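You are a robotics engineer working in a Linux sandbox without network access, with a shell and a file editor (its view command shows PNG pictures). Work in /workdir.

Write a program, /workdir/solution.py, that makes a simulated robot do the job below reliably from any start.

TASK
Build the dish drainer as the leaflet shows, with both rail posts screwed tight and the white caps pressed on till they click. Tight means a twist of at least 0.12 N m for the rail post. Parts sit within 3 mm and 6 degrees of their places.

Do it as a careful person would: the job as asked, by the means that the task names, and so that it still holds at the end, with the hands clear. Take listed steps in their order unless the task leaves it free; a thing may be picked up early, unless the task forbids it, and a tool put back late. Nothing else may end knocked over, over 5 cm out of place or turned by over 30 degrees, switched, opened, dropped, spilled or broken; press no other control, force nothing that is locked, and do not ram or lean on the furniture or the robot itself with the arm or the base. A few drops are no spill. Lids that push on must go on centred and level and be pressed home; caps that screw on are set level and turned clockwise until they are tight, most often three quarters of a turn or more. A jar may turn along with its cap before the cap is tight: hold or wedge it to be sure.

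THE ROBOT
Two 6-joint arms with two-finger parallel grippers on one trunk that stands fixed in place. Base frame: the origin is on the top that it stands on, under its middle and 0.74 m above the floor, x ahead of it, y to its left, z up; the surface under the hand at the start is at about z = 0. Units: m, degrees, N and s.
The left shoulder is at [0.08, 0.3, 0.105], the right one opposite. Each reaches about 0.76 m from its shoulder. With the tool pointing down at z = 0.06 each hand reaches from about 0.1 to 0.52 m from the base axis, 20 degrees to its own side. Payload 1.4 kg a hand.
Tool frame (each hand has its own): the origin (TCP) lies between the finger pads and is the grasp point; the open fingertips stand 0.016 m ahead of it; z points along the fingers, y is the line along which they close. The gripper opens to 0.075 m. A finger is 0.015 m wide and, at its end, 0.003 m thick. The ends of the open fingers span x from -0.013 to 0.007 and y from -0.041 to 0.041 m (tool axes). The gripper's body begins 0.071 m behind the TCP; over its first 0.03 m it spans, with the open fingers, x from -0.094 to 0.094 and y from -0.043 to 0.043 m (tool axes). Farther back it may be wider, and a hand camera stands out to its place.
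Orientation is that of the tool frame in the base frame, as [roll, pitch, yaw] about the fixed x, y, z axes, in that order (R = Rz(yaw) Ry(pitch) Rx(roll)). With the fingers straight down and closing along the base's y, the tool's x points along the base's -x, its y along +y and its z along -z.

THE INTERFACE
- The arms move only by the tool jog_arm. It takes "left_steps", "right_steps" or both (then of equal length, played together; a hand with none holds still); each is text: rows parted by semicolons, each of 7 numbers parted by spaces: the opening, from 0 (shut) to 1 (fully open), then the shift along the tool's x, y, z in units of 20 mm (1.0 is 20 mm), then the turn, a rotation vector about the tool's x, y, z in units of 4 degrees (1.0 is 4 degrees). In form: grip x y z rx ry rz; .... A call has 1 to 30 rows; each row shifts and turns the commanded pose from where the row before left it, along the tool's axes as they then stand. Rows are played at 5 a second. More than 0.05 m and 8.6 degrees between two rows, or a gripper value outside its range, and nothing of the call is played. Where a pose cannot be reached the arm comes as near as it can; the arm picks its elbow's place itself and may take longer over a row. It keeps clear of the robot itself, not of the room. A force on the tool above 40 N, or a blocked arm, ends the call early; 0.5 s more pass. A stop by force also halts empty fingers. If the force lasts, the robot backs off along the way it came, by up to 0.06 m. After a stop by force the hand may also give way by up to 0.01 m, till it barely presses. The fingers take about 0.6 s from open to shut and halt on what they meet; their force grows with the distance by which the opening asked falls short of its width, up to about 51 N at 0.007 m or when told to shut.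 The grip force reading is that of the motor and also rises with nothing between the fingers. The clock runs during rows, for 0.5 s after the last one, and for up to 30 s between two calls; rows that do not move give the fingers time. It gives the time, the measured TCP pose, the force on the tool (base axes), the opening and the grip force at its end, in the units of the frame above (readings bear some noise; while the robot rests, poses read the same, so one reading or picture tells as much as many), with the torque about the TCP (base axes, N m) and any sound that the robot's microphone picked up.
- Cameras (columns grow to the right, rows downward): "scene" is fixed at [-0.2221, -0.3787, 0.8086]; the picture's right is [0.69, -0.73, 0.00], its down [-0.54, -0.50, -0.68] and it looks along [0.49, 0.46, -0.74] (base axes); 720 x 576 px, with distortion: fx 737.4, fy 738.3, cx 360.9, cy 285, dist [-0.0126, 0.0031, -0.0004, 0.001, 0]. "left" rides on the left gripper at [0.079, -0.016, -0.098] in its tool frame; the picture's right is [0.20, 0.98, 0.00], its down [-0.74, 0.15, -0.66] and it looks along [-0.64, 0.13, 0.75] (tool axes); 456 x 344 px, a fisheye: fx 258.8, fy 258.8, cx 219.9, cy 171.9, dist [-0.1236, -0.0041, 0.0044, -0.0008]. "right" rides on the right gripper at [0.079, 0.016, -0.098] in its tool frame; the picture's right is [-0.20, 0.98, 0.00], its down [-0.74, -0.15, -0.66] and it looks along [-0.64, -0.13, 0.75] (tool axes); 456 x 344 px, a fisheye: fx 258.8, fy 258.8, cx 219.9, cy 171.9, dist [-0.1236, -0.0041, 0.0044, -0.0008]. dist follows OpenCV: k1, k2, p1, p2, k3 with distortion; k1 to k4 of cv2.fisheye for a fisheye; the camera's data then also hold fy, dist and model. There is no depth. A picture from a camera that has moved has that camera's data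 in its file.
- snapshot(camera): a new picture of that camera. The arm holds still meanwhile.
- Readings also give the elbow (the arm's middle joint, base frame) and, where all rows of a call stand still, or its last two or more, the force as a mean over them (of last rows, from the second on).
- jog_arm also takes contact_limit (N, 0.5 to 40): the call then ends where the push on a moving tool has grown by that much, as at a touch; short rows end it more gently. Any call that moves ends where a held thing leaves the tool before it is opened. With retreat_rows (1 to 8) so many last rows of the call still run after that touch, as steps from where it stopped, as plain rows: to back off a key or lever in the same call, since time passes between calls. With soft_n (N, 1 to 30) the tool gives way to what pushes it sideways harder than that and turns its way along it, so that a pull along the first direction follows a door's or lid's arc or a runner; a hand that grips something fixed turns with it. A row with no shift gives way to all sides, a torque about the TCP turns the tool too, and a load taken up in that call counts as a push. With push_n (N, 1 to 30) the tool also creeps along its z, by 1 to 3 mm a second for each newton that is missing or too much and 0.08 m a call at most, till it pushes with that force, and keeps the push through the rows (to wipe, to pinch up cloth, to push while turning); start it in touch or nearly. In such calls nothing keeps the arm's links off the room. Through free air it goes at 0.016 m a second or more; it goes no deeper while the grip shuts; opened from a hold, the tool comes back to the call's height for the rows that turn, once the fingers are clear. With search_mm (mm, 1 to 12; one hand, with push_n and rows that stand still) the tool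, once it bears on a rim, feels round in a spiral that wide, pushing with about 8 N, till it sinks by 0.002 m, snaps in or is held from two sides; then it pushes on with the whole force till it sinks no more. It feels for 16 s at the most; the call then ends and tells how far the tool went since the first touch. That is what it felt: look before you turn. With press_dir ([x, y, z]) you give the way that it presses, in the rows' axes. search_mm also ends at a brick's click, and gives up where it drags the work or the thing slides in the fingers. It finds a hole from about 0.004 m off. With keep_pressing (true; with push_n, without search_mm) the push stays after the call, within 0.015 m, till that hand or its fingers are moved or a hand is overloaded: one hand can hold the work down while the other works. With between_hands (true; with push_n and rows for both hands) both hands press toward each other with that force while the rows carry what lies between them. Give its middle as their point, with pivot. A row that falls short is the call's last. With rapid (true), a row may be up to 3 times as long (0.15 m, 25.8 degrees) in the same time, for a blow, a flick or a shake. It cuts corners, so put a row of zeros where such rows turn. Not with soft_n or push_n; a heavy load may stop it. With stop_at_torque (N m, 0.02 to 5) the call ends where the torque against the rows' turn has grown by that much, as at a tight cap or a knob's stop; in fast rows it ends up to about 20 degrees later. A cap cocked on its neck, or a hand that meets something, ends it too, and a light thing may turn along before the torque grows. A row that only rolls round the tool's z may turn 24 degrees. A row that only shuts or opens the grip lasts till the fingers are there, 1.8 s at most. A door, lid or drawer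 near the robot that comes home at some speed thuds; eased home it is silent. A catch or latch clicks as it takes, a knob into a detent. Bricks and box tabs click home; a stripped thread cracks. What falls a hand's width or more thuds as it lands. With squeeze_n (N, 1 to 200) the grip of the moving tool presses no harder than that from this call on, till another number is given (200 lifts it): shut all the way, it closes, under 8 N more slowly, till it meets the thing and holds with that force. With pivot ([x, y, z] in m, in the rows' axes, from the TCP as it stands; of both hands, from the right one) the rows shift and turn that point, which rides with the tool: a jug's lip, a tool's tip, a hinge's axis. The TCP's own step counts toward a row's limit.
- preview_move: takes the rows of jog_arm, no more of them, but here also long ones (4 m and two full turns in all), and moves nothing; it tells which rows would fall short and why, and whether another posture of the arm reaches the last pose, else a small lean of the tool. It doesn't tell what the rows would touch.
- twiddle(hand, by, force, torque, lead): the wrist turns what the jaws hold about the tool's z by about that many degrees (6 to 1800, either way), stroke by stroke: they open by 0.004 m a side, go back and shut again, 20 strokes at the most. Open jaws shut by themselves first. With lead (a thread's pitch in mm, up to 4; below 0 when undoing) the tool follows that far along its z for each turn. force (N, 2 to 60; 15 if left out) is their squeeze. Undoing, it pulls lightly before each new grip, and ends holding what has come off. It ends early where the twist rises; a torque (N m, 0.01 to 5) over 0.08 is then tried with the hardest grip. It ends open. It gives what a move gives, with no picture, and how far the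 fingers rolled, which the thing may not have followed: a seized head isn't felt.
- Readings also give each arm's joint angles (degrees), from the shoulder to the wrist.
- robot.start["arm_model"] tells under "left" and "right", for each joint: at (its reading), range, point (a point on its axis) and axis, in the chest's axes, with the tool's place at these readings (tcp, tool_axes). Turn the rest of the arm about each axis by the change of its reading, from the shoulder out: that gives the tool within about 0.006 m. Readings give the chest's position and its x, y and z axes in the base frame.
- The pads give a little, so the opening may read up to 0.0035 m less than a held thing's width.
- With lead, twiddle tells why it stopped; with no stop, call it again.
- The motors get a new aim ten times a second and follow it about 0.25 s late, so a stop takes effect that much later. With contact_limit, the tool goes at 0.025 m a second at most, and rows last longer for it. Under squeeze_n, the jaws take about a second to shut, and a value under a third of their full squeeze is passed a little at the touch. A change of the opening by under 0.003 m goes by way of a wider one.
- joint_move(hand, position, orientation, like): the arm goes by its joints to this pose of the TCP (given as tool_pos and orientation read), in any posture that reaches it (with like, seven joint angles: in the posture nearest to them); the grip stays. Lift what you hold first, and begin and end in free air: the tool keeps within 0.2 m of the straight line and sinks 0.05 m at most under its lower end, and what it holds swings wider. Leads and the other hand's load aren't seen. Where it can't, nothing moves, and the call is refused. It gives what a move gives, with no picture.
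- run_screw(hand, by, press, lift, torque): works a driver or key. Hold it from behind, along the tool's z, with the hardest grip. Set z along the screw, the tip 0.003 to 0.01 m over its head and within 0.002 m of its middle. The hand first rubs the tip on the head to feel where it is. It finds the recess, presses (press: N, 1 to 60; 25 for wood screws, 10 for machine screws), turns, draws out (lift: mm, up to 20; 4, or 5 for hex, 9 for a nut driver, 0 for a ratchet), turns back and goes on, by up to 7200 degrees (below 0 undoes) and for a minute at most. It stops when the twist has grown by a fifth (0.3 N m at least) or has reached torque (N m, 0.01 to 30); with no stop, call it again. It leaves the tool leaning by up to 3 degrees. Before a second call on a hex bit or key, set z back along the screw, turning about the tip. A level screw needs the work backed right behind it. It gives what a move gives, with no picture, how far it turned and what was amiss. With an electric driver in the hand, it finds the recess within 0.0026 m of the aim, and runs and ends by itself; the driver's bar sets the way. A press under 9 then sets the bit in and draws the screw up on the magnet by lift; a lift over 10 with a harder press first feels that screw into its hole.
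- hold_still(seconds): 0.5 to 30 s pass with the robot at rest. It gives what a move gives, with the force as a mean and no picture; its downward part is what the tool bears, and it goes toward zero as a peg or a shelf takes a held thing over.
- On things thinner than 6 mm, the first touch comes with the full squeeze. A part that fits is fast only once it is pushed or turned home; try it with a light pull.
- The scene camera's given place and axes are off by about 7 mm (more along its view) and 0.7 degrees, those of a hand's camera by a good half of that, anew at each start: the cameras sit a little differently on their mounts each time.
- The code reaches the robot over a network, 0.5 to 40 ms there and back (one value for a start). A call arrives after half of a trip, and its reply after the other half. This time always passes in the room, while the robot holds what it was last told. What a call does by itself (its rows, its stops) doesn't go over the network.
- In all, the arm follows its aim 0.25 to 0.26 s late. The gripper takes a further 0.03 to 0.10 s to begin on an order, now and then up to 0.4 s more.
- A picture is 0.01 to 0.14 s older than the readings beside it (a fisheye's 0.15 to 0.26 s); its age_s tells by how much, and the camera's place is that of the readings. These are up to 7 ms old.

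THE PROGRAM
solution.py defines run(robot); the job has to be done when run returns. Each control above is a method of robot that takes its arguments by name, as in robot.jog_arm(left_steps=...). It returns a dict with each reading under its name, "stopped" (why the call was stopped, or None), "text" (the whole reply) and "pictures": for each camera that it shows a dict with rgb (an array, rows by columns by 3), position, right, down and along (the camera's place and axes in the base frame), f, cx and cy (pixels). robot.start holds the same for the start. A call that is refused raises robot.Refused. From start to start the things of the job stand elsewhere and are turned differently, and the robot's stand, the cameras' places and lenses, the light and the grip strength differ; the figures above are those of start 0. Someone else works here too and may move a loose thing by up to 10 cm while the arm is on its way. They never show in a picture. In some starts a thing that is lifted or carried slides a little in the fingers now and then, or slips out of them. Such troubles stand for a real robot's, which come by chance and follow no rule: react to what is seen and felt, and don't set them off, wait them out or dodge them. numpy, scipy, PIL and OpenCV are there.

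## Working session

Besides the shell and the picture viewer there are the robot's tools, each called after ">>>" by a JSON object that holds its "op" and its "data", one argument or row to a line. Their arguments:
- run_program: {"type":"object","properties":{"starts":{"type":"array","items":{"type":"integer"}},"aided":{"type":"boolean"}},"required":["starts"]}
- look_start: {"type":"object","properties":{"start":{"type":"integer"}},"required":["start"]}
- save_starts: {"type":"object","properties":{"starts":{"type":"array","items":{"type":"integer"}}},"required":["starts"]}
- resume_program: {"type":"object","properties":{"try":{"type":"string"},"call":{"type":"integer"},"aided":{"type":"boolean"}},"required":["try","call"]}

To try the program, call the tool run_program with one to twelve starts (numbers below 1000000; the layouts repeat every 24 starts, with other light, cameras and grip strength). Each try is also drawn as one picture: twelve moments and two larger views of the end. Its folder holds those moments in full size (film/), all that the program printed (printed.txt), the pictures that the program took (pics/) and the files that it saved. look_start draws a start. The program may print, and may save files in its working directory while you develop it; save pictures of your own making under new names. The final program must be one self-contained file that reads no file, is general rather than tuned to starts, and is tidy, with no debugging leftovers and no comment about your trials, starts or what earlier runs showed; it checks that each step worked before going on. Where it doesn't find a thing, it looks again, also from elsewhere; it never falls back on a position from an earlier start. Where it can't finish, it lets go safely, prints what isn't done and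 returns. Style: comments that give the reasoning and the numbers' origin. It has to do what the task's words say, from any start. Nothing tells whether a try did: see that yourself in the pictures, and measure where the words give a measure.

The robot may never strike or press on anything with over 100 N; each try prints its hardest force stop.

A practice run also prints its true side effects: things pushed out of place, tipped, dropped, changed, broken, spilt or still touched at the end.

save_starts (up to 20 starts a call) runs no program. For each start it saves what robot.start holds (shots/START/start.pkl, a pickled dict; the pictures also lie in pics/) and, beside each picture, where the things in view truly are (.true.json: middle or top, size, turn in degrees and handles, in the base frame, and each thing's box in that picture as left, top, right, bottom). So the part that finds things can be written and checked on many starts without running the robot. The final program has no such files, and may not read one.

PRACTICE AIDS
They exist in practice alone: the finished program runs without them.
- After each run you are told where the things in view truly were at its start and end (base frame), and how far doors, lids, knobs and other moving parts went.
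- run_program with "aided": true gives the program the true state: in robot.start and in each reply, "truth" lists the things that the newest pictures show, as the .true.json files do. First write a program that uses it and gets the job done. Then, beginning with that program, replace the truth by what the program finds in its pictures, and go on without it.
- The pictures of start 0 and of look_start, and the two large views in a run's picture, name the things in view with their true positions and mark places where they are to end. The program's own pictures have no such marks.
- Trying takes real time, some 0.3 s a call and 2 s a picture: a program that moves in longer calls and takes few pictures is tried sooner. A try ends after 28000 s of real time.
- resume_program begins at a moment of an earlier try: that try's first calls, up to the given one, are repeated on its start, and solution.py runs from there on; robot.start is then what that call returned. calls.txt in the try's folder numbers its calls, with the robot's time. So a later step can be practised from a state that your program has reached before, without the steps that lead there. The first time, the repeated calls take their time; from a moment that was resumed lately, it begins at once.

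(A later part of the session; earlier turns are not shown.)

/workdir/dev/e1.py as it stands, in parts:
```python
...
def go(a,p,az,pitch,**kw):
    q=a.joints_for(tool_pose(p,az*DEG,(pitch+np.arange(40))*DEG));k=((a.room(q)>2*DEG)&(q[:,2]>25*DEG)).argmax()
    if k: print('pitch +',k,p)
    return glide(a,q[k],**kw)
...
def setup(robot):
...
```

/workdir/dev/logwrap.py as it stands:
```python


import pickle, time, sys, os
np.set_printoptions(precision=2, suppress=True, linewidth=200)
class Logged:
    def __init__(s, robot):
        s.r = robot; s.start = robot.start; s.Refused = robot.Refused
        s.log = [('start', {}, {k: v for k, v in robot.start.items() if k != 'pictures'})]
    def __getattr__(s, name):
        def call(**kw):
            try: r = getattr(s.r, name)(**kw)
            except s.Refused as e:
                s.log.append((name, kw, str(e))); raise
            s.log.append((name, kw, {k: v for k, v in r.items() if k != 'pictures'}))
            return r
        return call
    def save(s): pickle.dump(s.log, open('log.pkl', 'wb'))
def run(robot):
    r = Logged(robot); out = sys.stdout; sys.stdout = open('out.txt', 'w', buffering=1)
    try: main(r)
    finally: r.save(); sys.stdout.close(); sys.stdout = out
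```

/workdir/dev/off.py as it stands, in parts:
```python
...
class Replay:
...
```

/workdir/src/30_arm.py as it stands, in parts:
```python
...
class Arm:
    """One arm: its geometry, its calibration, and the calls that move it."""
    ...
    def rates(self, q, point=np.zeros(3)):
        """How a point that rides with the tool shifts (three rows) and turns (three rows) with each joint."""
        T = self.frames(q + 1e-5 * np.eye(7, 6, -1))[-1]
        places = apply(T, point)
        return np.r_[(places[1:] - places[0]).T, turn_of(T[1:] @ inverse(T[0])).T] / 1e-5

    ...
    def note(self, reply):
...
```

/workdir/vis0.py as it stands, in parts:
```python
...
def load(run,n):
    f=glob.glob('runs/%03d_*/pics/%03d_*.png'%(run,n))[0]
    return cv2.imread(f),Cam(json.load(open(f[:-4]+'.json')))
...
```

View /workdir/v/m.png

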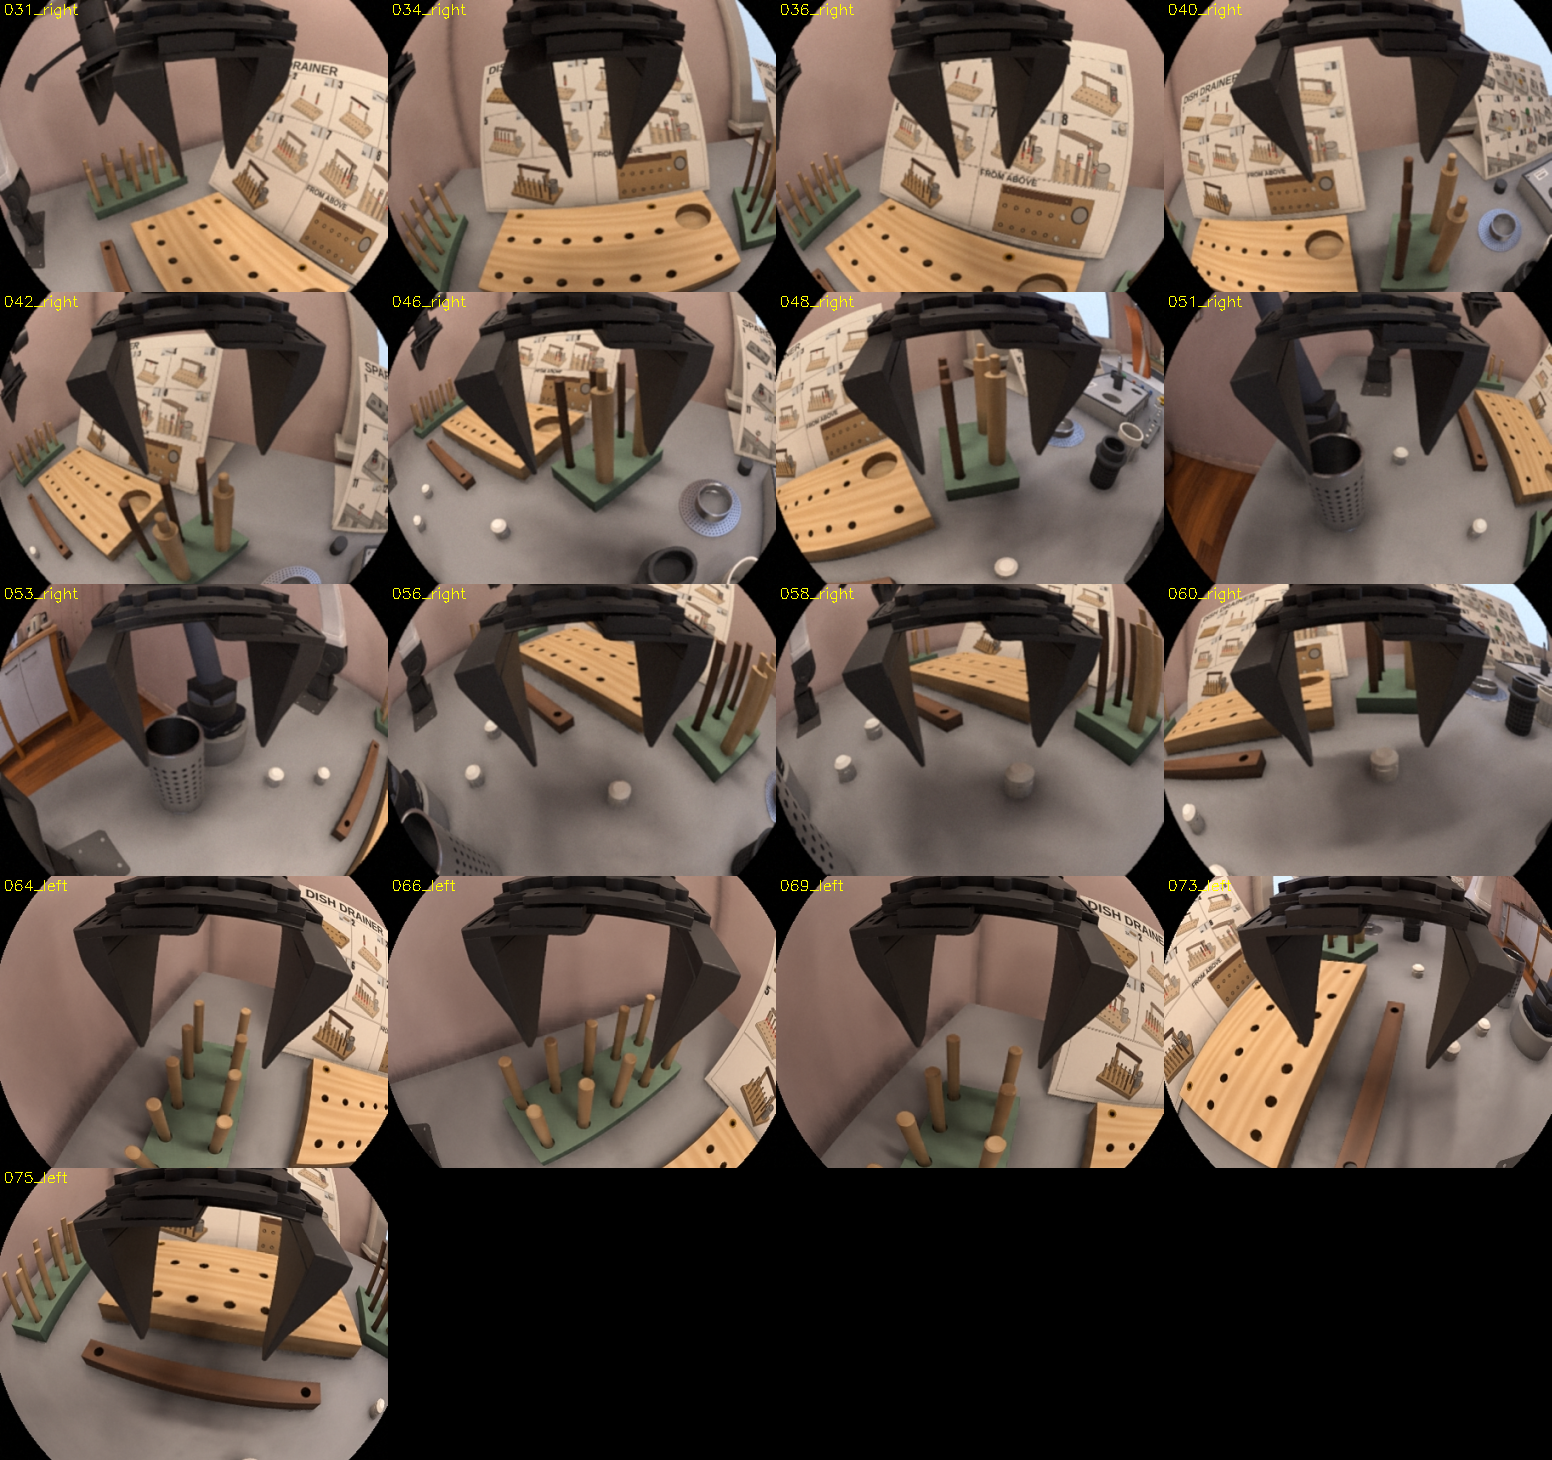

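```bash
cd /workdir
python3 - <<'EOF'
import pickle
L=pickle.load(open('runs/008_start0/log.pkl','rb'))
std=set(L[0][2])|{'truth'}
for n in (3,5,63,68,71,75,76,81,83):
    print(n,L[n][0],{k:v for k,v in L[n][2].items() if k not in std},L[n][2].get('left_joint angles'),L[n][2].get('chest position'))
print(L[75][2]['text'][-400:])
exec(open('dev/off.py').read())
r=Replay(8);a=Arm(r,'left')
Q=[]
for n in(67,68,69,70,71):
    a.note(L[n][2]);J=a.rates(a.q,np.array([0,0,.016]));print(J[:3].T@a.force,a.rates(a.q).T@np.r_[a.force,L[n][2]['left_wrist_torque']])
EOF
```

```text
3 jog_arm {"right joints allow a turn about the tool's z of": [120.0, -120.0]} [0.7, 9.9, 0.0, 74.6, 76.5, 89.7, 0.8] [0.0, -0.0001, 0.1048]
5 joint_move {} [0.8, 9.9, 0.0, 74.6, 76.5, 89.7, 0.8] [0.0, -0.0001, 0.1048]
63 preview_move {'left hand would fall short': 'row 2 (row 2: joint 4 at its end (1 is at the shoulder); short by 0.1 m and 0.0 degrees; no clear posture reaches the last pose from here; it does with the tool turned by [-21.0, -22.0, -2.0] degrees about the base axes)'} None None
68 jog_arm {'left_mean force': [0.36, 0.36, 14.11], 'right_mean force': [-0.07, 0.51, -1.36], "left joints allow a turn about the tool's z of": [130.0, -120.0]} [50.6, 0.5, 0.0, 128.9, 47.2, 90.3, 2.7] [0.0, -0.0001, 0.1048]
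71 jog_arm {'left_mean force': [0.15, 0.19, 39.52], 'right_mean force': [0.0, 0.28, -1.41], "left joints allow a turn about the tool's z of": [130.0, -120.0]} [50.7, 1.2, 0.0, 129.5, 46.7, 90.3, 2.8] [0.0, -0.0001, 0.1048]
75 jog_arm {'left hand out of reach, approached as far as the arm can': "row 1 (row 1: the arm would meet the robot's body; short by 0.004 m and 0.0 degrees)", "left joints allow a turn about the tool's z of": [130.0, -130.0]} [51.0, -38.2, 0.0, 153.9, 25.8, 90.6, 2.9] [0.0, -0.0001, 0.1048]
76 jog_arm {'left hand out of reach, approached as far as the arm can': "row 1 (row 1: the arm would meet the robot's body; short by 0.004 m and 0.0 degrees)", "left joints allow a turn about the tool's z of": [130.0, -130.0]} [51.0, -38.2, 0.0, 153.9, 25.8, 90.6, 2.9] [0.0, -0.0001, 0.1048]
81 jog_arm {'left_mean force': [0.34, -0.03, -1.9], 'right_mean force': [-0.08, 0.55, -1.06], "left joints allow a turn about the tool's z of": [130.0, -130.0]} [50.5, -39.4, 0.0, 137.9, 43.8, 90.2, 2.5] [0.0, -0.0001, 0.1048]
83 jog_arm {'left_mean force': [-0.18, -0.44, 1.98], 'right_mean force': [0.32, 0.51, -0.71], "left joints allow a turn about the tool's z of": [50.0, -210.0]} [38.1, -22.6, 0.0, 128.8, 59.9, 61.9, -67.6] [0.0, -0.0001, 0.1048]
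4]
right_ft_force: [-0.1, 0.4, -1.1]
right_wrist_torque: [-0.03, -0.05, -0.02]
right_gripper_width: 0.0751
right_gripper_force: 0.2
right_joint angles: [15.1, -12.4, 0.0, 102.6, 82.0, 91.0, -1.5]
right_elbow: [0.0241, -0.3101, 0.363]
left joints allow a turn about the tool's z of: [130.0, -130.0]
chest position: [0.0, -0.0001, 0.1048]
chest axes: [[1.0, 0.0, 0.0], [0.0, 1.0, 0.0], [0.0, 0.0, 1.0]]
[ 0.21 -1.01 -1.07  0.07  0.17 -0.04] [ 0.23 -0.91 -0.98  0.17  0.12 -0.02]
[ 0.14 -2.97 -2.87  0.49  0.1  -0.03] [ 0.19 -2.74 -2.64  0.72  0.09  0.03]
[ 0.19 -4.49 -4.25  0.83  0.13 -0.04] [ 0.24 -4.19 -3.95  1.13  0.1   0.01]
[-0.03 -6.36 -6.46  0.77 -0.06  0.  ] [ 0.03 -5.97 -6.07  1.16 -0.03  0.06]
[ 0.07 -8.01 -7.72  1.38  0.01 -0.02] [ 0.13 -7.55 -7.27  1.83  0.02  0.04]
```

```bash
cd /workdir; ls; ls src dev; wc -l src/* dev/*
```

```text
__pycache__
build.sh
cal.pkl
dev
kin.py
mont.py
old
pics
runs
shots
solution.py
src
start0
v
vis0.py
dev:
e1.py
fing.py
logwrap.py
off.py

src:
10_geom.py
20_view.py
30_arm.py
40_base.py
   89 src/10_geom.py
  145 src/20_view.py
  195 src/30_arm.py
  149 src/40_base.py
   46 dev/e1.py
   56 dev/fing.py
   21 dev/logwrap.py
   38 dev/off.py
  739 total
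```

```bash
cd /workdir; cat src/10_geom.py src/20_view.py
```

```text
import itertools

import cv2
import numpy as np
from scipy.ndimage import map_coordinates
from scipy.spatial.transform import Rotation

MM = 0.001
DEG = np.pi / 180
EX, EY, EZ = np.eye(3)


# ---------------------------------------------------------------- geometry
# Poses are 4 x 4 matrices; every helper also takes stacks of them.

def norm(v):
    return np.linalg.norm(v, axis=-1)


def unit(v):
    return v / (norm(v)[..., None] + 1e-12)


def wrap(angle):
    return (angle + np.pi) % (2 * np.pi) - np.pi


def pose(position=(0, 0, 0), turn=np.eye(3)):
    position, turn = np.asarray(position, float), np.asarray(turn, float)
    T = np.zeros(np.broadcast_shapes(position.shape[:-1], turn.shape[:-2]) + (4, 4))
    T[..., :3, :3], T[..., :3, 3], T[..., 3, 3] = turn, position, 1
    return T


def shift(x=0.0, y=0.0, z=0.0):
    return pose(np.stack(np.broadcast_arrays(x, y, z), -1))


def spin(axis, angle):
    """A turn about the x (0), y (1) or z (2) axis."""
    i, j = (axis + 1) % 3, (axis + 2) % 3
    T = np.tile(np.eye(4), np.shape(angle) + (1, 1))
    T[..., i, i] = T[..., j, j] = np.cos(angle)
    T[..., j, i] = np.sin(angle)
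    T[..., i, j] = -T[..., j, i]
    return T


def nudge(v):
    """The pose of six numbers: a shift, then a rotation vector."""
    return pose(v[:3], cv2.Rodrigues(np.array(v[3:6], float))[0])


def turn_of(T):
    return Rotation.from_matrix(T[..., :3, :3]).as_rotvec()


def inverse(T):
    back = np.swapaxes(T[..., :3, :3], -1, -2)
    return pose(-(back @ T[..., :3, 3:])[..., 0], back)


def apply(T, points):
    points = np.asarray(points, float)
    if points.ndim == 1:
        return T[..., :3, :3] @ points + T[..., :3, 3]
    return points @ np.swapaxes(T[..., :3, :3], -1, -2) + T[..., None, :3, 3]


def flat_pose(x, y, yaw, z=0.0):
    return shift(x, y, z) @ spin(2, yaw)


def yaw_of(T):
    return np.arctan2(T[..., 1, 0], T[..., 0, 0])


def circle(radius, count, z=0.0):
    a = np.arange(count) * 2 * np.pi / count
    return np.stack([radius * np.cos(a), radius * np.sin(a), np.full(count, z)], -1)


def grid(*axes):
    return np.stack(np.meshgrid(*axes, indexing="ij"), -1).reshape(-1, len(axes))


def jacobian(function, x, step=1e-6):
    value = function(x)
    return value, np.stack([(function(x + step * e) - value) / step for e in np.eye(len(x))], -1)


# ---------------------------------------------------------------- pictures

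EDGE_NOISE = 0.5    # px; edges scatter by 0.1 to 0.2 px, but neighbouring ones err together


class View:
    """A picture with its lens and the camera's pose (x right, y down, z along the view)."""

    def __init__(self, picture):
        self.rgb = np.asarray(picture["rgb"], np.float32)
        self.focal = np.array([picture["f"], picture.get("fy", picture["f"])])
        self.centre = np.array([picture["cx"], picture["cy"]])
        self.fisheye = picture.get("model") == "fisheye"
        self.dist = np.asarray(picture.get("dist", np.zeros(5)), float)
        axes = np.array([picture["right"], picture["down"], picture["along"]], float).T
        self.pose = pose(picture["position"], Rotation.from_matrix(axes).as_matrix())
        self.size = np.array(self.rgb.shape[1::-1])
        self.smooth = cv2.GaussianBlur(self.rgb, (0, 0), 0.7)
        self.arm = None
        # Where the room shows: off the border and, for a fisheye, inside its image circle.
        self.open = np.zeros(self.rgb.shape[:2], np.uint8)
        self.open[3:-3, 3:-3] = 1
        if self.fisheye:
            rows, columns = np.indices(self.open.shape)
            self.open[np.hypot(columns - self.centre[0], rows - self.centre[1]) > 0.89 * self.focal[0]] = 0

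    @property
    def eye(self):
        return self.pose[:3, 3]

    def lens(self, points):
        """Pixels of points given in the camera's axes."""
        k = self.dist
        if self.fisheye:
            r = np.hypot(points[..., 0], points[..., 1]) + 1e-12
            t = np.minimum(np.arctan2(r, points[..., 2]), 1.5)
            s = t * t
            scale = t * (1 + s * (k[0] + s * (k[1] + s * (k[2] + s * k[3])))) / r
            return self.centre + self.focal * points[..., :2] * scale[..., None]
        depth = np.maximum(points[..., 2], 0.05)
        x, y = points[..., 0] / depth, points[..., 1] / depth
        s = np.minimum(x * x + y * y, 1.5)
        g = 1 + s * (k[0] + s * (k[1] + s * k[4]))
        return self.centre + self.focal * np.stack([x * g + 2 * k[2] * x * y + k[3] * (s + 2 * x * x),
                                                    y * g + 2 * k[3] * x * y + k[2] * (s + 2 * y * y)], -1)

    def project(self, points):
        return self.lens((np.asarray(points) - self.eye) @ self.pose[:3, :3])

    def shows(self, pixels):
        at = np.clip(np.round(pixels), 0, self.size - 1).astype(int)
        return self.open[at[..., 1], at[..., 0]] > 0

    def rays(self, pixels):
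        """Unit directions, in base axes, of pixels."""
        m = (np.asarray(pixels, float) - self.centre) / self.focal
        if self.fisheye:
            angles = np.linspace(0, 1.5, 1500)
            radii = (self.lens(np.stack([np.sin(angles), 0 * angles, np.cos(angles)], -1)) - self.centre) / self.focal
            t = np.interp(norm(m), radii[:, 0], angles)[..., None]
            d = np.concatenate([unit(m) * np.sin(t), np.cos(t)], -1)
        else:
            d = np.concatenate([m, np.ones_like(m[..., :1])], -1)
            for _ in range(6):
                d[..., :2] += m - (self.lens(d) - self.centre) / self.focal
        return unit(d) @ self.pose[:3, :3].T

    def on_level(self, pixels, z):
        """Where the rays of these pixels come down to the height z."""
        d = self.rays(pixels)
        return self.eye + d * ((z - self.eye[2]) / np.minimum(d[..., 2], -1e-3))[..., None]


def sample(image, pixels):
    """Bilinear values of an image at pixels; a last axis of channels is kept."""
    at = [pixels[..., 1], pixels[..., 0]]
    if image.ndim == 2:
        return map_coordinates(image, at, order=1, mode="nearest")
    return np.stack([map_coordinates(image[..., c], at, order=1, mode="nearest") for c in range(image.shape[2])], -1)


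def edge_normals(view, points, tangents, outward):
    """Pixels of outline points, and the picture's unit normals that point off the thing."""
    pixels = view.project(points)
    along = unit(view.project(points + 1e-4 * tangents) - pixels)
    normals = np.stack([along[..., 1], -along[..., 0]], -1)
    side = ((view.project(points + 1e-4 * outward) - pixels) * normals).sum(-1)
    return pixels, normals * np.where(side < 0, -1, 1)[..., None]


def find_edges(view, pixels, normals, reach, likeness):
    """The offset along each normal of the best colour edge near by, and a weight from 0 to 1 for it.

    likeness is an image that is high on the thing; only edges at which it falls outward count.
    """
    steps = np.arange(-reach - 1.5, reach + 1.51, 0.5)
    line = pixels[:, None] + steps[:, None] * normals[:, None]
    colour = sample(view.smooth, line)
    slope = norm(colour[:, 2:] - colour[:, :-2])
    before, peak, after = slope[:, :-2], slope[:, 1:-1], slope[:, 2:]
    steps, line = steps[2:-2], line[:, 2:-2]
    merit = np.where((peak >= before) & (peak > after) & (peak > 3), peak / (peak + 15), 0)
    if likeness is not None:
        fall = sample(likeness, line - 2 * normals[:, None]) - sample(likeness, line + 2 * normals[:, None])
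        merit = merit * np.clip(fall / 0.15, 0, 1)
    rows, best = np.arange(len(pixels)), (merit * np.exp(-(steps / reach) ** 2)).argmax(1)
    before, peak, after = before[rows, best], peak[rows, best], after[rows, best]
    offset = steps[best] + np.clip(0.25 * (after - before) / np.maximum(2 * peak - before - after, 1e-6), -0.5, 0.5)
    return offset, merit[rows, best]


def fit_edges(view, outline, spread, likeness, reaches=(5, 3, 2, 1.5), start=None, usable=None):
    """Fits the numbers x of outline(x) -> (points, tangents, outward) to the picture's edges.

    spread is how far each number may be from zero. Gives x, what the edges alone tell about x
    (an information matrix), and for each usable outline point whether an edge confirms it.
    """
    x = np.zeros(len(spread)) if start is None else np.array(start, float)
    prior = np.diag(np.asarray(spread, float) ** -2)
    for reach in reaches:
        points, tangents, outward = outline(x)
        pixels, normals = edge_normals(view, points, tangents, outward)
        seen = view.shows(pixels) if usable is None else view.shows(pixels) & usable(points)
        offset, merit = find_edges(view, pixels, normals, reach, likeness)
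        edges, merit = pixels + offset[:, None] * normals, merit * seen
        miss, J = jacobian(lambda y: ((view.project(outline(y)[0]) - edges) * normals).sum(1), x)
        step = np.zeros(len(x))
        for width in (reach, 0.5 * reach, 0.25 * reach, 0.25 * reach):
            weight = merit / (1 + ((miss + J @ step) / width) ** 2) ** 2 / EDGE_NOISE ** 2
            information = J.T @ (weight[:, None] * J)
            step = -np.linalg.solve(information + prior, J.T @ (weight * miss) + prior @ x)
        x = x + step
    return x, information, ((np.abs(miss + J @ step) < 1.0) & (merit > 0.15))[seen]


def best_shift(view, outline, shifts, likeness, usable=None):
    """Of several shifts of an outline, the one that has the thing inside it and something else outside."""
    points, tangents, outward = outline
    normals = edge_normals(view, points, tangents, outward)[1]
    pixels = view.project(points + shifts[:, None])
    fall = sample(likeness, pixels - 2 * normals) - sample(likeness, pixels + 2 * normals)
    seen = view.shows(pixels) if usable is None else view.shows(pixels) & usable(points)
    return shifts[(np.clip(fall, -0.3, 0.6) * seen).sum(1).argmax()]
```

```bash
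cd /workdir; cat src/30_arm.py src/40_base.py
```

```text
# ---------------------------------------------------------------- the arms
# Joints here: azimuth, shoulder, elbow, wrist pitch, side tilt (0 when straight), roll.

DOWN = pose(turn=np.diag([-1.0, 1.0, -1.0]))
MAX_OPENING = 75 * MM
# How far a joint's aim may lie off before it overcomes its friction and moves.
DEAD_BAND = np.array([0.45, 1.2, 1.3, 1.3, 1.2, 1.2]) * DEG
# One finger's edges in mm (tool x, distance from its pad's face, tool z), fitted to hand camera pictures:
# down the sloping far side, round the tip, and up the outside of the straight near side.
FINGER = np.array([(-56.4, 2.6, -43.8), (-17.2, -0.1, -0.9), (-4.2, -0.2, 13.8), (5.2, 0.0, 14.2),
                   (7.0, 2.1, 14.7), (7.1, 7.1, -13.5), (7.1, 21.6, -48.5), (4.1, 25.8, -52.2)]) * MM
FINGER_SAMPLES = (8, 5, 2, 1, 6, 8, 3)
# What makes the true hand differ from the one that is read, with the likely size of each: joint zeros,
# sag of four joints under gravity, link lengths, the foot's place and lean, the hand's place and lean.
ERROR_SPREAD = np.r_[np.array([1, 1.5, 1.5, 2.5, 2.5, 2.5]) * DEG, [1.0 * DEG] * 4, [2 * MM] * 3,
                     [6 * MM] * 3, [0.7 * DEG] * 2, [1 * MM] * 3, [0.25 * DEG] * 2]


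def tool_pose(position, azimuth, pitch):
    """The hand pointing down, then pitched so that its fingers point toward the azimuth; the jaws stay level."""
    return pose(position) @ spin(2, azimuth) @ spin(1, -np.asarray(pitch)) @ DOWN


def finger_outline(opening):
    points, tangents, outward = [], [], []
    for side in (1, -1):
        corners = (FINGER + [0, opening / 2, 0]) * [1, side, 1]
        middle = np.array([-4 * MM, side * (opening / 2 + 4 * MM), -15 * MM])
        for a, b, count in zip(corners, corners[1:], FINGER_SAMPLES):
            points.append(np.linspace(a, b, count + 2)[1:-1])
            tangents.append(np.tile(unit(b - a), (count, 1)))
            outward.append(unit(points[-1] - middle))
    return np.concatenate(points), np.concatenate(tangents), np.concatenate(outward)


class Arm:
    """One arm: its geometry, its calibration, and the calls that move it."""

    def __init__(self, robot, side):
        self.robot, self.side = robot, side
        model = robot.start["arm_model"][side]
        points = np.array(model["point"]) + robot.start["chest position"]
        at, ranges = np.array(model["at"]) * DEG, np.array(model["range"]) * DEG
        self.foot = np.r_[points[0, :2], 0.0]
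        self.shoulder = shift(norm((points[1] - points[0])[:2]), 0, points[1, 2])
        upper, fore = points[3] - points[1], points[4] - points[3]
        tilt_axis = np.array(model["axis"][5])
        wrist = points[5] + tilt_axis * (tilt_axis @ (points[4] - points[5]))
        self.lengths = np.array([norm(upper), norm(fore), norm(wrist - points[4])])
        self.elbow_bend = np.arccos(unit(fore)[2]) - at[1] - at[3]
        self.reach = pose(np.array(model["tool_axes"]) @ (model["tcp"] - wrist + robot.start["chest position"]))
        self.limits = np.array([np.sort(ranges[0] * model["axis"][0][2]), ranges[1], ranges[3], ranges[4],
                                ranges[5] - np.pi / 2, ranges[6]])
        self.error = np.zeros(len(ERROR_SPREAD))
        self.note(robot.start)
        self.mount = inverse(self.read) @ View(robot.start["pictures"][side]).pose
        self.aim, self.opening = self.q.copy(), MAX_OPENING
        self.held = None

    def frames(self, q, longer=np.zeros(3)):
        """Poses of the shoulder, elbow, wrist pitch joint, wrist centre and tool."""
        q, (upper, fore, hand) = np.moveaxis(np.asarray(q), -1, 0), self.lengths + longer
        shoulder = pose(self.foot) @ spin(2, q[0]) @ self.shoulder @ spin(1, q[1])
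        elbow = shoulder @ shift(z=upper) @ spin(1, q[2] + self.elbow_bend)
        knuckle = elbow @ shift(z=fore) @ spin(1, q[3] - self.elbow_bend - np.pi)
        wrist = knuckle @ shift(z=-hand)
        return shoulder, elbow, knuckle, wrist, wrist @ spin(0, q[4]) @ spin(2, q[5]) @ DOWN @ self.reach

    def solve(self, T):
        """The joints at which the tool reads T; not-a-number where that is out of reach."""
        W = T @ inverse(self.reach) @ DOWN
        centre = W[..., :3, 3] - self.foot
        azimuth = np.arctan2(centre[..., 1], centre[..., 0])
        R = spin(2, -azimuth) @ W
        lean = np.arctan2(R[..., 0, 2], R[..., 2, 2])
        tilt, roll = -np.arcsin(np.clip(R[..., 1, 2], -1, 1)), np.arctan2(R[..., 1, 0], R[..., 1, 1])
        upper, fore, hand = self.lengths
        out = norm(centre[..., :2]) + hand * np.sin(lean) - self.shoulder[0, 3]
        up = centre[..., 2] + hand * np.cos(lean) - self.shoulder[2, 3]
        cosine = (out ** 2 + up ** 2 - upper ** 2 - fore ** 2) / (2 * upper * fore)
        bend = np.arccos(np.where(np.abs(cosine) < 1, cosine, np.nan))
        shoulder = np.arctan2(out, up) - np.arctan2(fore * np.sin(bend), upper + fore * np.cos(bend))
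        elbow = bend - self.elbow_bend
        return np.stack([azimuth, shoulder, elbow, wrap(lean + np.pi - shoulder - elbow), tilt, roll], -1)

    def true_pose(self, q, error=None):
        """Where the tool really is when the joints read q."""
        e = self.error if error is None else error
        shoulder, elbow, knuckle, wrist, tool = self.frames(q)
        weight = apply(tool, np.array([-0.04, 0, -0.1]))
        sag = np.zeros(np.shape(q))
        for joint, frame, axis, span in ((1, shoulder, 1, 0.3), (2, elbow, 1, 0.3), (3, knuckle, 1, 0.1),
                                         (4, wrist, 0, 0.06)):
            lever = np.cross(weight - frame[..., :3, 3], -EZ)
            sag[..., joint] = e[5 + joint] * (lever * frame[..., :3, axis]).sum(-1) / span
        stand = pose(self.foot) @ nudge(np.r_[e[13:18], 0]) @ pose(-self.foot)
        return stand @ self.frames(q + e[:6] + sag, e[10:13])[-1] @ nudge(np.r_[e[18:23], 0])

    def joints_for(self, T):
        """The joint readings that put the tool really at T."""
        wanted = T
        for _ in range(4):
            q = self.solve(wanted)
            wanted = wanted @ inverse(self.true_pose(q)) @ T
        return self.solve(wanted)

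    def room(self, q):
        """The angle left to the nearest joint limit; very negative out of reach."""
        return np.nan_to_num(np.minimum(q - self.limits[:, 0], self.limits[:, 1] - q).min(-1), nan=-9.0)

    def rates(self, q, point=np.zeros(3)):
        """How a point that rides with the tool shifts (three rows) and turns (three rows) with each joint."""
        T = self.frames(q + 1e-5 * np.eye(7, 6, -1))[-1]
        places = apply(T, point)
        return np.r_[(places[1:] - places[0]).T, turn_of(T[1:] @ inverse(T[0])).T] / 1e-5

    @property
    def tool(self):
        return self.true_pose(self.q)

    def note(self, reply):
        turn = Rotation.from_euler("xyz", reply[self.side + "_orientation"], degrees=True).as_matrix()
        self.read = pose(reply[self.side + "_tool_pos"], turn)
        self.q = self.solve(self.read)
        self.width = reply[self.side + "_gripper_width"]
        self.force = np.array(reply[self.side + "_ft_force"])
        self.reply = reply
        return reply

    def rows(self, path, opening=None):
        """The jog rows that lead the aim through these joint angles, one row for each unless it is too long."""
        if opening is not None:
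            self.opening = opening
        rows = []
        for q in path:
            step = inverse(self.frames(self.aim)[-1]) @ self.frames(q)[-1]
            count = int(max(norm(step[:3, 3]) / 0.04, norm(turn_of(step)) / (8 * DEG))) + 1
            T = self.frames(np.linspace(self.aim, q, count + 1))[-1]
            for step in inverse(T[:-1]) @ T[1:]:
                numbers = np.r_[self.opening / MAX_OPENING, step[:3, 3] / 0.02, turn_of(step) / (4 * DEG)]
                rows.append(" ".join(f"{n:.5f}" for n in numbers))
            self.aim = np.array(q)
        return rows

    def jog(self, rows, **options):
        for first in range(0, len(rows), 30):
            steps = {self.side + "_steps": ";".join(rows[first:first + 30])}
            if self.note(self.robot.jog_arm(**steps, **options))["stopped"]:
                break
        return self.reply

    def anchor(self, q):
        """Goes to joint angles by an absolute move; rows are relative, so only this makes the aim known."""
        T = self.frames(q)[-1]
        angles = Rotation.from_matrix(T[:3, :3]).as_euler("xyz", degrees=True)
        self.note(self.robot.joint_move(hand=self.side, position=T[:3, 3].tolist(), orientation=angles.tolist()))
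        self.aim = np.array(q)

    def view(self, picture):
        """A picture of this hand's camera with the calibrated pose, and with the gripper blanked out."""
        view = View(picture)
        view.arm, view.q, view.pose = self, self.q, self.mount
        for side in (1, -1):
            rim = (np.r_[FINGER, [(0.007, 0.028, -0.075), (-0.08, 0, -0.075)]] + [0, self.width / 2, 0]) * [1, side, 1]
            pad = np.array([(0.007, 0, 0.014), (0.007, 0, -0.075)]) + [0, side * self.width / 2, 0]
            for corners in (rim, np.r_[pad, rim[[8, 7, 6, 5, 4]]], np.r_[pad, rim[[9, 0, 1, 2]]]):
                edge = np.linspace(corners, np.roll(corners, -1, 0), 6, axis=1).reshape(-1, 3)
                polygon = [np.round(view.project(edge)).astype(np.int32)]
                cv2.polylines(cv2.fillPoly(view.open, polygon, 0), polygon, True, 0, 5)
        body = view.project(np.linspace((0.007, -0.075, -0.059), (0.007, 0.075, -0.059), 20))
        cv2.fillPoly(view.open, [np.r_[body, body[[-1, 0]] + [0, 400]].astype(np.int32)], 0)
        view.pose = self.tool @ self.mount
        return view

    def look(self):
        return self.view(self.robot.snapshot(camera=self.side)["pictures"][self.side])

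    def find_mount(self, picture):
        """Finds how the camera really sits on the hand, from where the fingers show in its picture."""
        view = View(picture)
        view.pose = inverse(self.read) @ view.pose
        dark = -np.log(view.smooth.max(2) + 10)
        points, tangents, outward = finger_outline(self.width)

        def moved(x):
            return pose(view.eye) @ nudge(x) @ pose(-view.eye)

        start = best_shift(view, (points, tangents, outward), grid(*[np.arange(-12, 12.1, 1.2) * MM] * 3), dark)
        x, _, hits = fit_edges(view, lambda x: (apply(moved(x), points), tangents, outward),
                               [4 * MM] * 3 + [0.25 * DEG] * 3, dark, (3, 2, 1.5), np.r_[start, 0, 0, 0])
        if hits.mean() > 0.7:
            self.mount = inverse(moved(x)) @ view.pose
        return hits.mean() > 0.7


# ---------------------------------------------------------------- the base board
# Its frame: origin under its middle, x along it toward the cup's end, y toward the posts' side.

BOARD = np.array([320, 170, 28]) * MM
BACK_ROW, FRONT_ROW, GLASS_HOLES, POST_HOLES = range(0, 5), range(5, 10), range(10, 13), range(13, 15)
HOLES = np.array([(-135 + 40 * i, 15, 28) for i in range(5)] + [(-135 + 40 * i, -55, 28) for i in range(5)]
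                 + [(65, 15, 28), (65, -60, 28), (130, -60, 28), (-135, 69, 28), (65, 69, 28)]) * MM
HOLE_RADIUS = 6.2 * MM
RECESS, RECESS_RADIUS = np.array([122, 30, 28]) * MM, 29 * MM


def join(*outlines):
    return tuple(np.concatenate(parts) for parts in zip(*outlines))


def placed(T, outline):
    return apply(T, outline[0]), outline[1] @ T[:3, :3].T, outline[2] @ T[:3, :3].T


def hole_outline(centre, radius, count=10):
    spokes = circle(1, count)
    return centre + radius * spokes, np.cross(EZ, spokes), -spokes


def line_outline(a, b, outward, spacing):
    count = max(int(norm(b - a) / spacing), 2)
    return np.linspace(a, b, count + 2)[1:-1], np.tile(unit(b - a), (count, 1)), np.tile(outward, (count, 1))


def top_outline(size, spacing):
    corners = np.array([(1, 1, 2), (-1, 1, 2), (-1, -1, 2), (1, -1, 2), (1, 1, 2)]) * size / 2
    return join(*[line_outline(a, b, np.cross(unit(b - a), EZ), spacing) for a, b in zip(corners, corners[1:])])


def dark_spots(view):
    """Middles of the small dark blobs that have plain light wood all round them."""
    red = view.smooth[..., 0]
    around = cv2.morphologyEx(red, cv2.MORPH_CLOSE, cv2.getStructuringElement(cv2.MORPH_ELLIPSE, (27, 27)))
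    count, labels, stats, _ = cv2.connectedComponentsWithStats((red < 0.65 * around).astype(np.uint8))
    spots = []
    for label in range(1, count):
        x, y, w, h, area = stats[label]
        if not 5 <= area <= 500 or area < 0.5 * w * h or min(x, y) < 4:
            continue
        window = np.s_[y - 4:y + h + 4, x - 4:x + w + 4]
        distance = cv2.distanceTransform((labels[window] != label).astype(np.uint8), cv2.DIST_L2, 3)
        ring = view.smooth[window][(distance > 2) & (distance <= 4)]
        colour = np.median(ring, 0)
        weight = np.clip((0.85 - red[window] / colour[0]) / 0.4, 0, 1) * (distance <= 2)
        if colour[0] > 1.4 * colour[2] and ring[:, 0].std() < 0.14 * colour[0] and weight.sum() > 2:
            rows, columns = np.indices(weight.shape)
            spots.append(np.array([(weight * columns).sum(), (weight * rows).sum()]) / weight.sum() + [x - 4, y - 4])
    return np.reshape(spots, (-1, 2))


def match_holes(view):
    """The board's pose from its pattern of holes alone, wherever it lies, with the number of holes that agree."""
    spots = dark_spots(view)
    if len(spots) < 6:
        return None, 0
    seen, model = view.on_level(spots, BOARD[2]) @ [1, 1j, 0], HOLES @ [1, 1j, 0]
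    # Every pair of spots laid on every pair of holes of about that distance gives a guess.
    (i, j), (a, b) = np.triu_indices(len(seen), 1), np.nonzero(1 - np.eye(len(model)))
    span = (seen[j] - seen[i])[:, None]
    turn = span / (model[b] - model[a])
    k, m = np.nonzero((np.abs(np.abs(turn) - 1) < 0.15) & (np.abs(span) > 0.06) & (np.abs(span) < 0.15))
    turn, origin = turn[k, m], seen[i[k]] - turn[k, m] * model[a[m]]
    gaps = np.abs((turn[:, None] * model + origin[:, None])[..., None] - seen)
    wood = view.smooth[..., 0] > 1.45 * view.smooth[..., 2]
    inner = top_outline(BOARD - [0.02, 0.02, 0], 0.02)[0]
    prior = np.diag(np.array([0.1, 0.1, 0.012, 3 * DEG, 3 * DEG, 1]) ** -2.0)
    best, tried = (0, None, 0), set()
    for guess in np.argsort(-np.exp(-(gaps.min(2) / 0.008) ** 2).sum(1))[:300]:
        nearest, close = gaps[guess].argmin(1), gaps[guess].min(1) < 0.008
        key = tuple(np.where(close, nearest, -1))
        if key in tried or len(tried) >= 12:
            continue
        tried.add(key)
        T, x = flat_pose(origin[guess].real, origin[guess].imag, np.angle(turn[guess])), np.zeros(6)
        for gate in (6, 4, 2, 1.2, 1.2):
            miss, J = jacobian(lambda y: (view.project(apply(T @ nudge(y), HOLES)) - spots[nearest])[close].ravel(), x)
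            x = x - np.linalg.solve(J.T @ J / EDGE_NOISE ** 2 + prior, J.T @ miss / EDGE_NOISE ** 2 + prior @ x)
            off = norm(view.project(apply(T @ nudge(x), HOLES))[:, None] - spots)
            nearest, close = off.argmin(1), off.min(1) < gate
        # The rows repeat every 40 mm; a guess that is one hole off has its margin off the wood.
        margin = view.project(apply(T @ nudge(x), inner))
        bare = (view.shows(margin) & (sample(wood.astype(float), margin) < 0.5)).sum()
        score = np.exp(-off.min(1) ** 2).sum() - 0.1 * x @ prior @ x - 0.1 * bare
        if score > best[0]:
            best = (score, T @ nudge(x), close.sum())
    return best[1:]


class Calibration:
    """A Kalman filter for both arms' errors and the board's place, fed with the board's pose in hand pictures."""

    def __init__(self, arms, board):
        self.arms = arms
        self.state = np.r_[np.zeros(2 * len(ERROR_SPREAD)), board[:2, 3], yaw_of(board)]
        self.doubt = np.diag(np.r_[ERROR_SPREAD, ERROR_SPREAD, 0.1, 0.1, 0.5] ** 2)

    @property
    def board(self):
        return flat_pose(*self.state[-3:])

    def loosen(self, by):
        """Allows for the board having been pushed about this far since it was last seen."""
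        self.doubt[-3:, -3:] += np.diag([by, by, by / 0.15]) ** 2

    def update(self, view, board, information):
        """Takes in one sighting; gives the board's pose in that view under the new calibration."""
        arm, n = view.arm, len(ERROR_SPREAD)
        index = np.r_[np.arange(n) + n * self.arms.index(arm), 2 * n + np.arange(3)]
        in_tool = arm.mount @ inverse(view.pose) @ board

        def miss(x):
            gap = inverse(arm.true_pose(view.q, x[:n]) @ nudge(x[-6:]) @ in_tool) @ flat_pose(*x[n:n + 3])
            return np.r_[gap[:3, 3], turn_of(gap)]

        # What the error model cannot explain is about half a millimetre and a tenth of a degree at the tool.
        unexplained = np.diag([0.5 * MM] * 3 + [0.12 * DEG] * 3) ** 2
        sighting = np.linalg.inv(information + np.diag(np.array([0.03] * 3 + [0.2] * 3) ** -2.0))
        state = self.state
        for attempt in range(3):
            value, J = jacobian(miss, np.r_[state[index], np.zeros(6)])
            H = np.zeros((6, len(state)))
            H[:, index] = J[:, :-6]
            value = value + H @ (self.state - state)
            noise = sighting + J[:, -6:] @ unexplained @ J[:, -6:].T
            self.surprise = value @ np.linalg.solve(H @ self.doubt @ H.T + noise, value)
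            if attempt == 1 and self.surprise > 30:
                self.loosen(0.05)
            gain = self.doubt @ H.T @ np.linalg.inv(H @ self.doubt @ H.T + noise)
            state = self.state - gain @ value
        self.state, self.doubt = state, self.doubt - gain @ H @ self.doubt
        for k, each in enumerate(self.arms):
            each.error = state[k * n:(k + 1) * n]
        view.pose = arm.true_pose(view.q) @ arm.mount
        return arm.true_pose(view.q) @ in_tool


def fit_board(view, guess, empty=range(13), usable=None, reaches=(4, 2.5, 1.5)):
    shape = join(top_outline(BOARD, 0.012), *[hole_outline(HOLES[k], HOLE_RADIUS) for k in empty])
    likeness = np.log(np.maximum(view.smooth[..., 0] - view.smooth[..., 2], 0) + 15)
    x, information, hits = fit_edges(view, lambda x: placed(guess @ nudge(x), shape),
                                     [0.01, 0.01, 0.005, 1.5 * DEG, 1.5 * DEG, 3 * DEG], likeness, reaches, usable=usable)
    return guess @ nudge(x), information, hits
```

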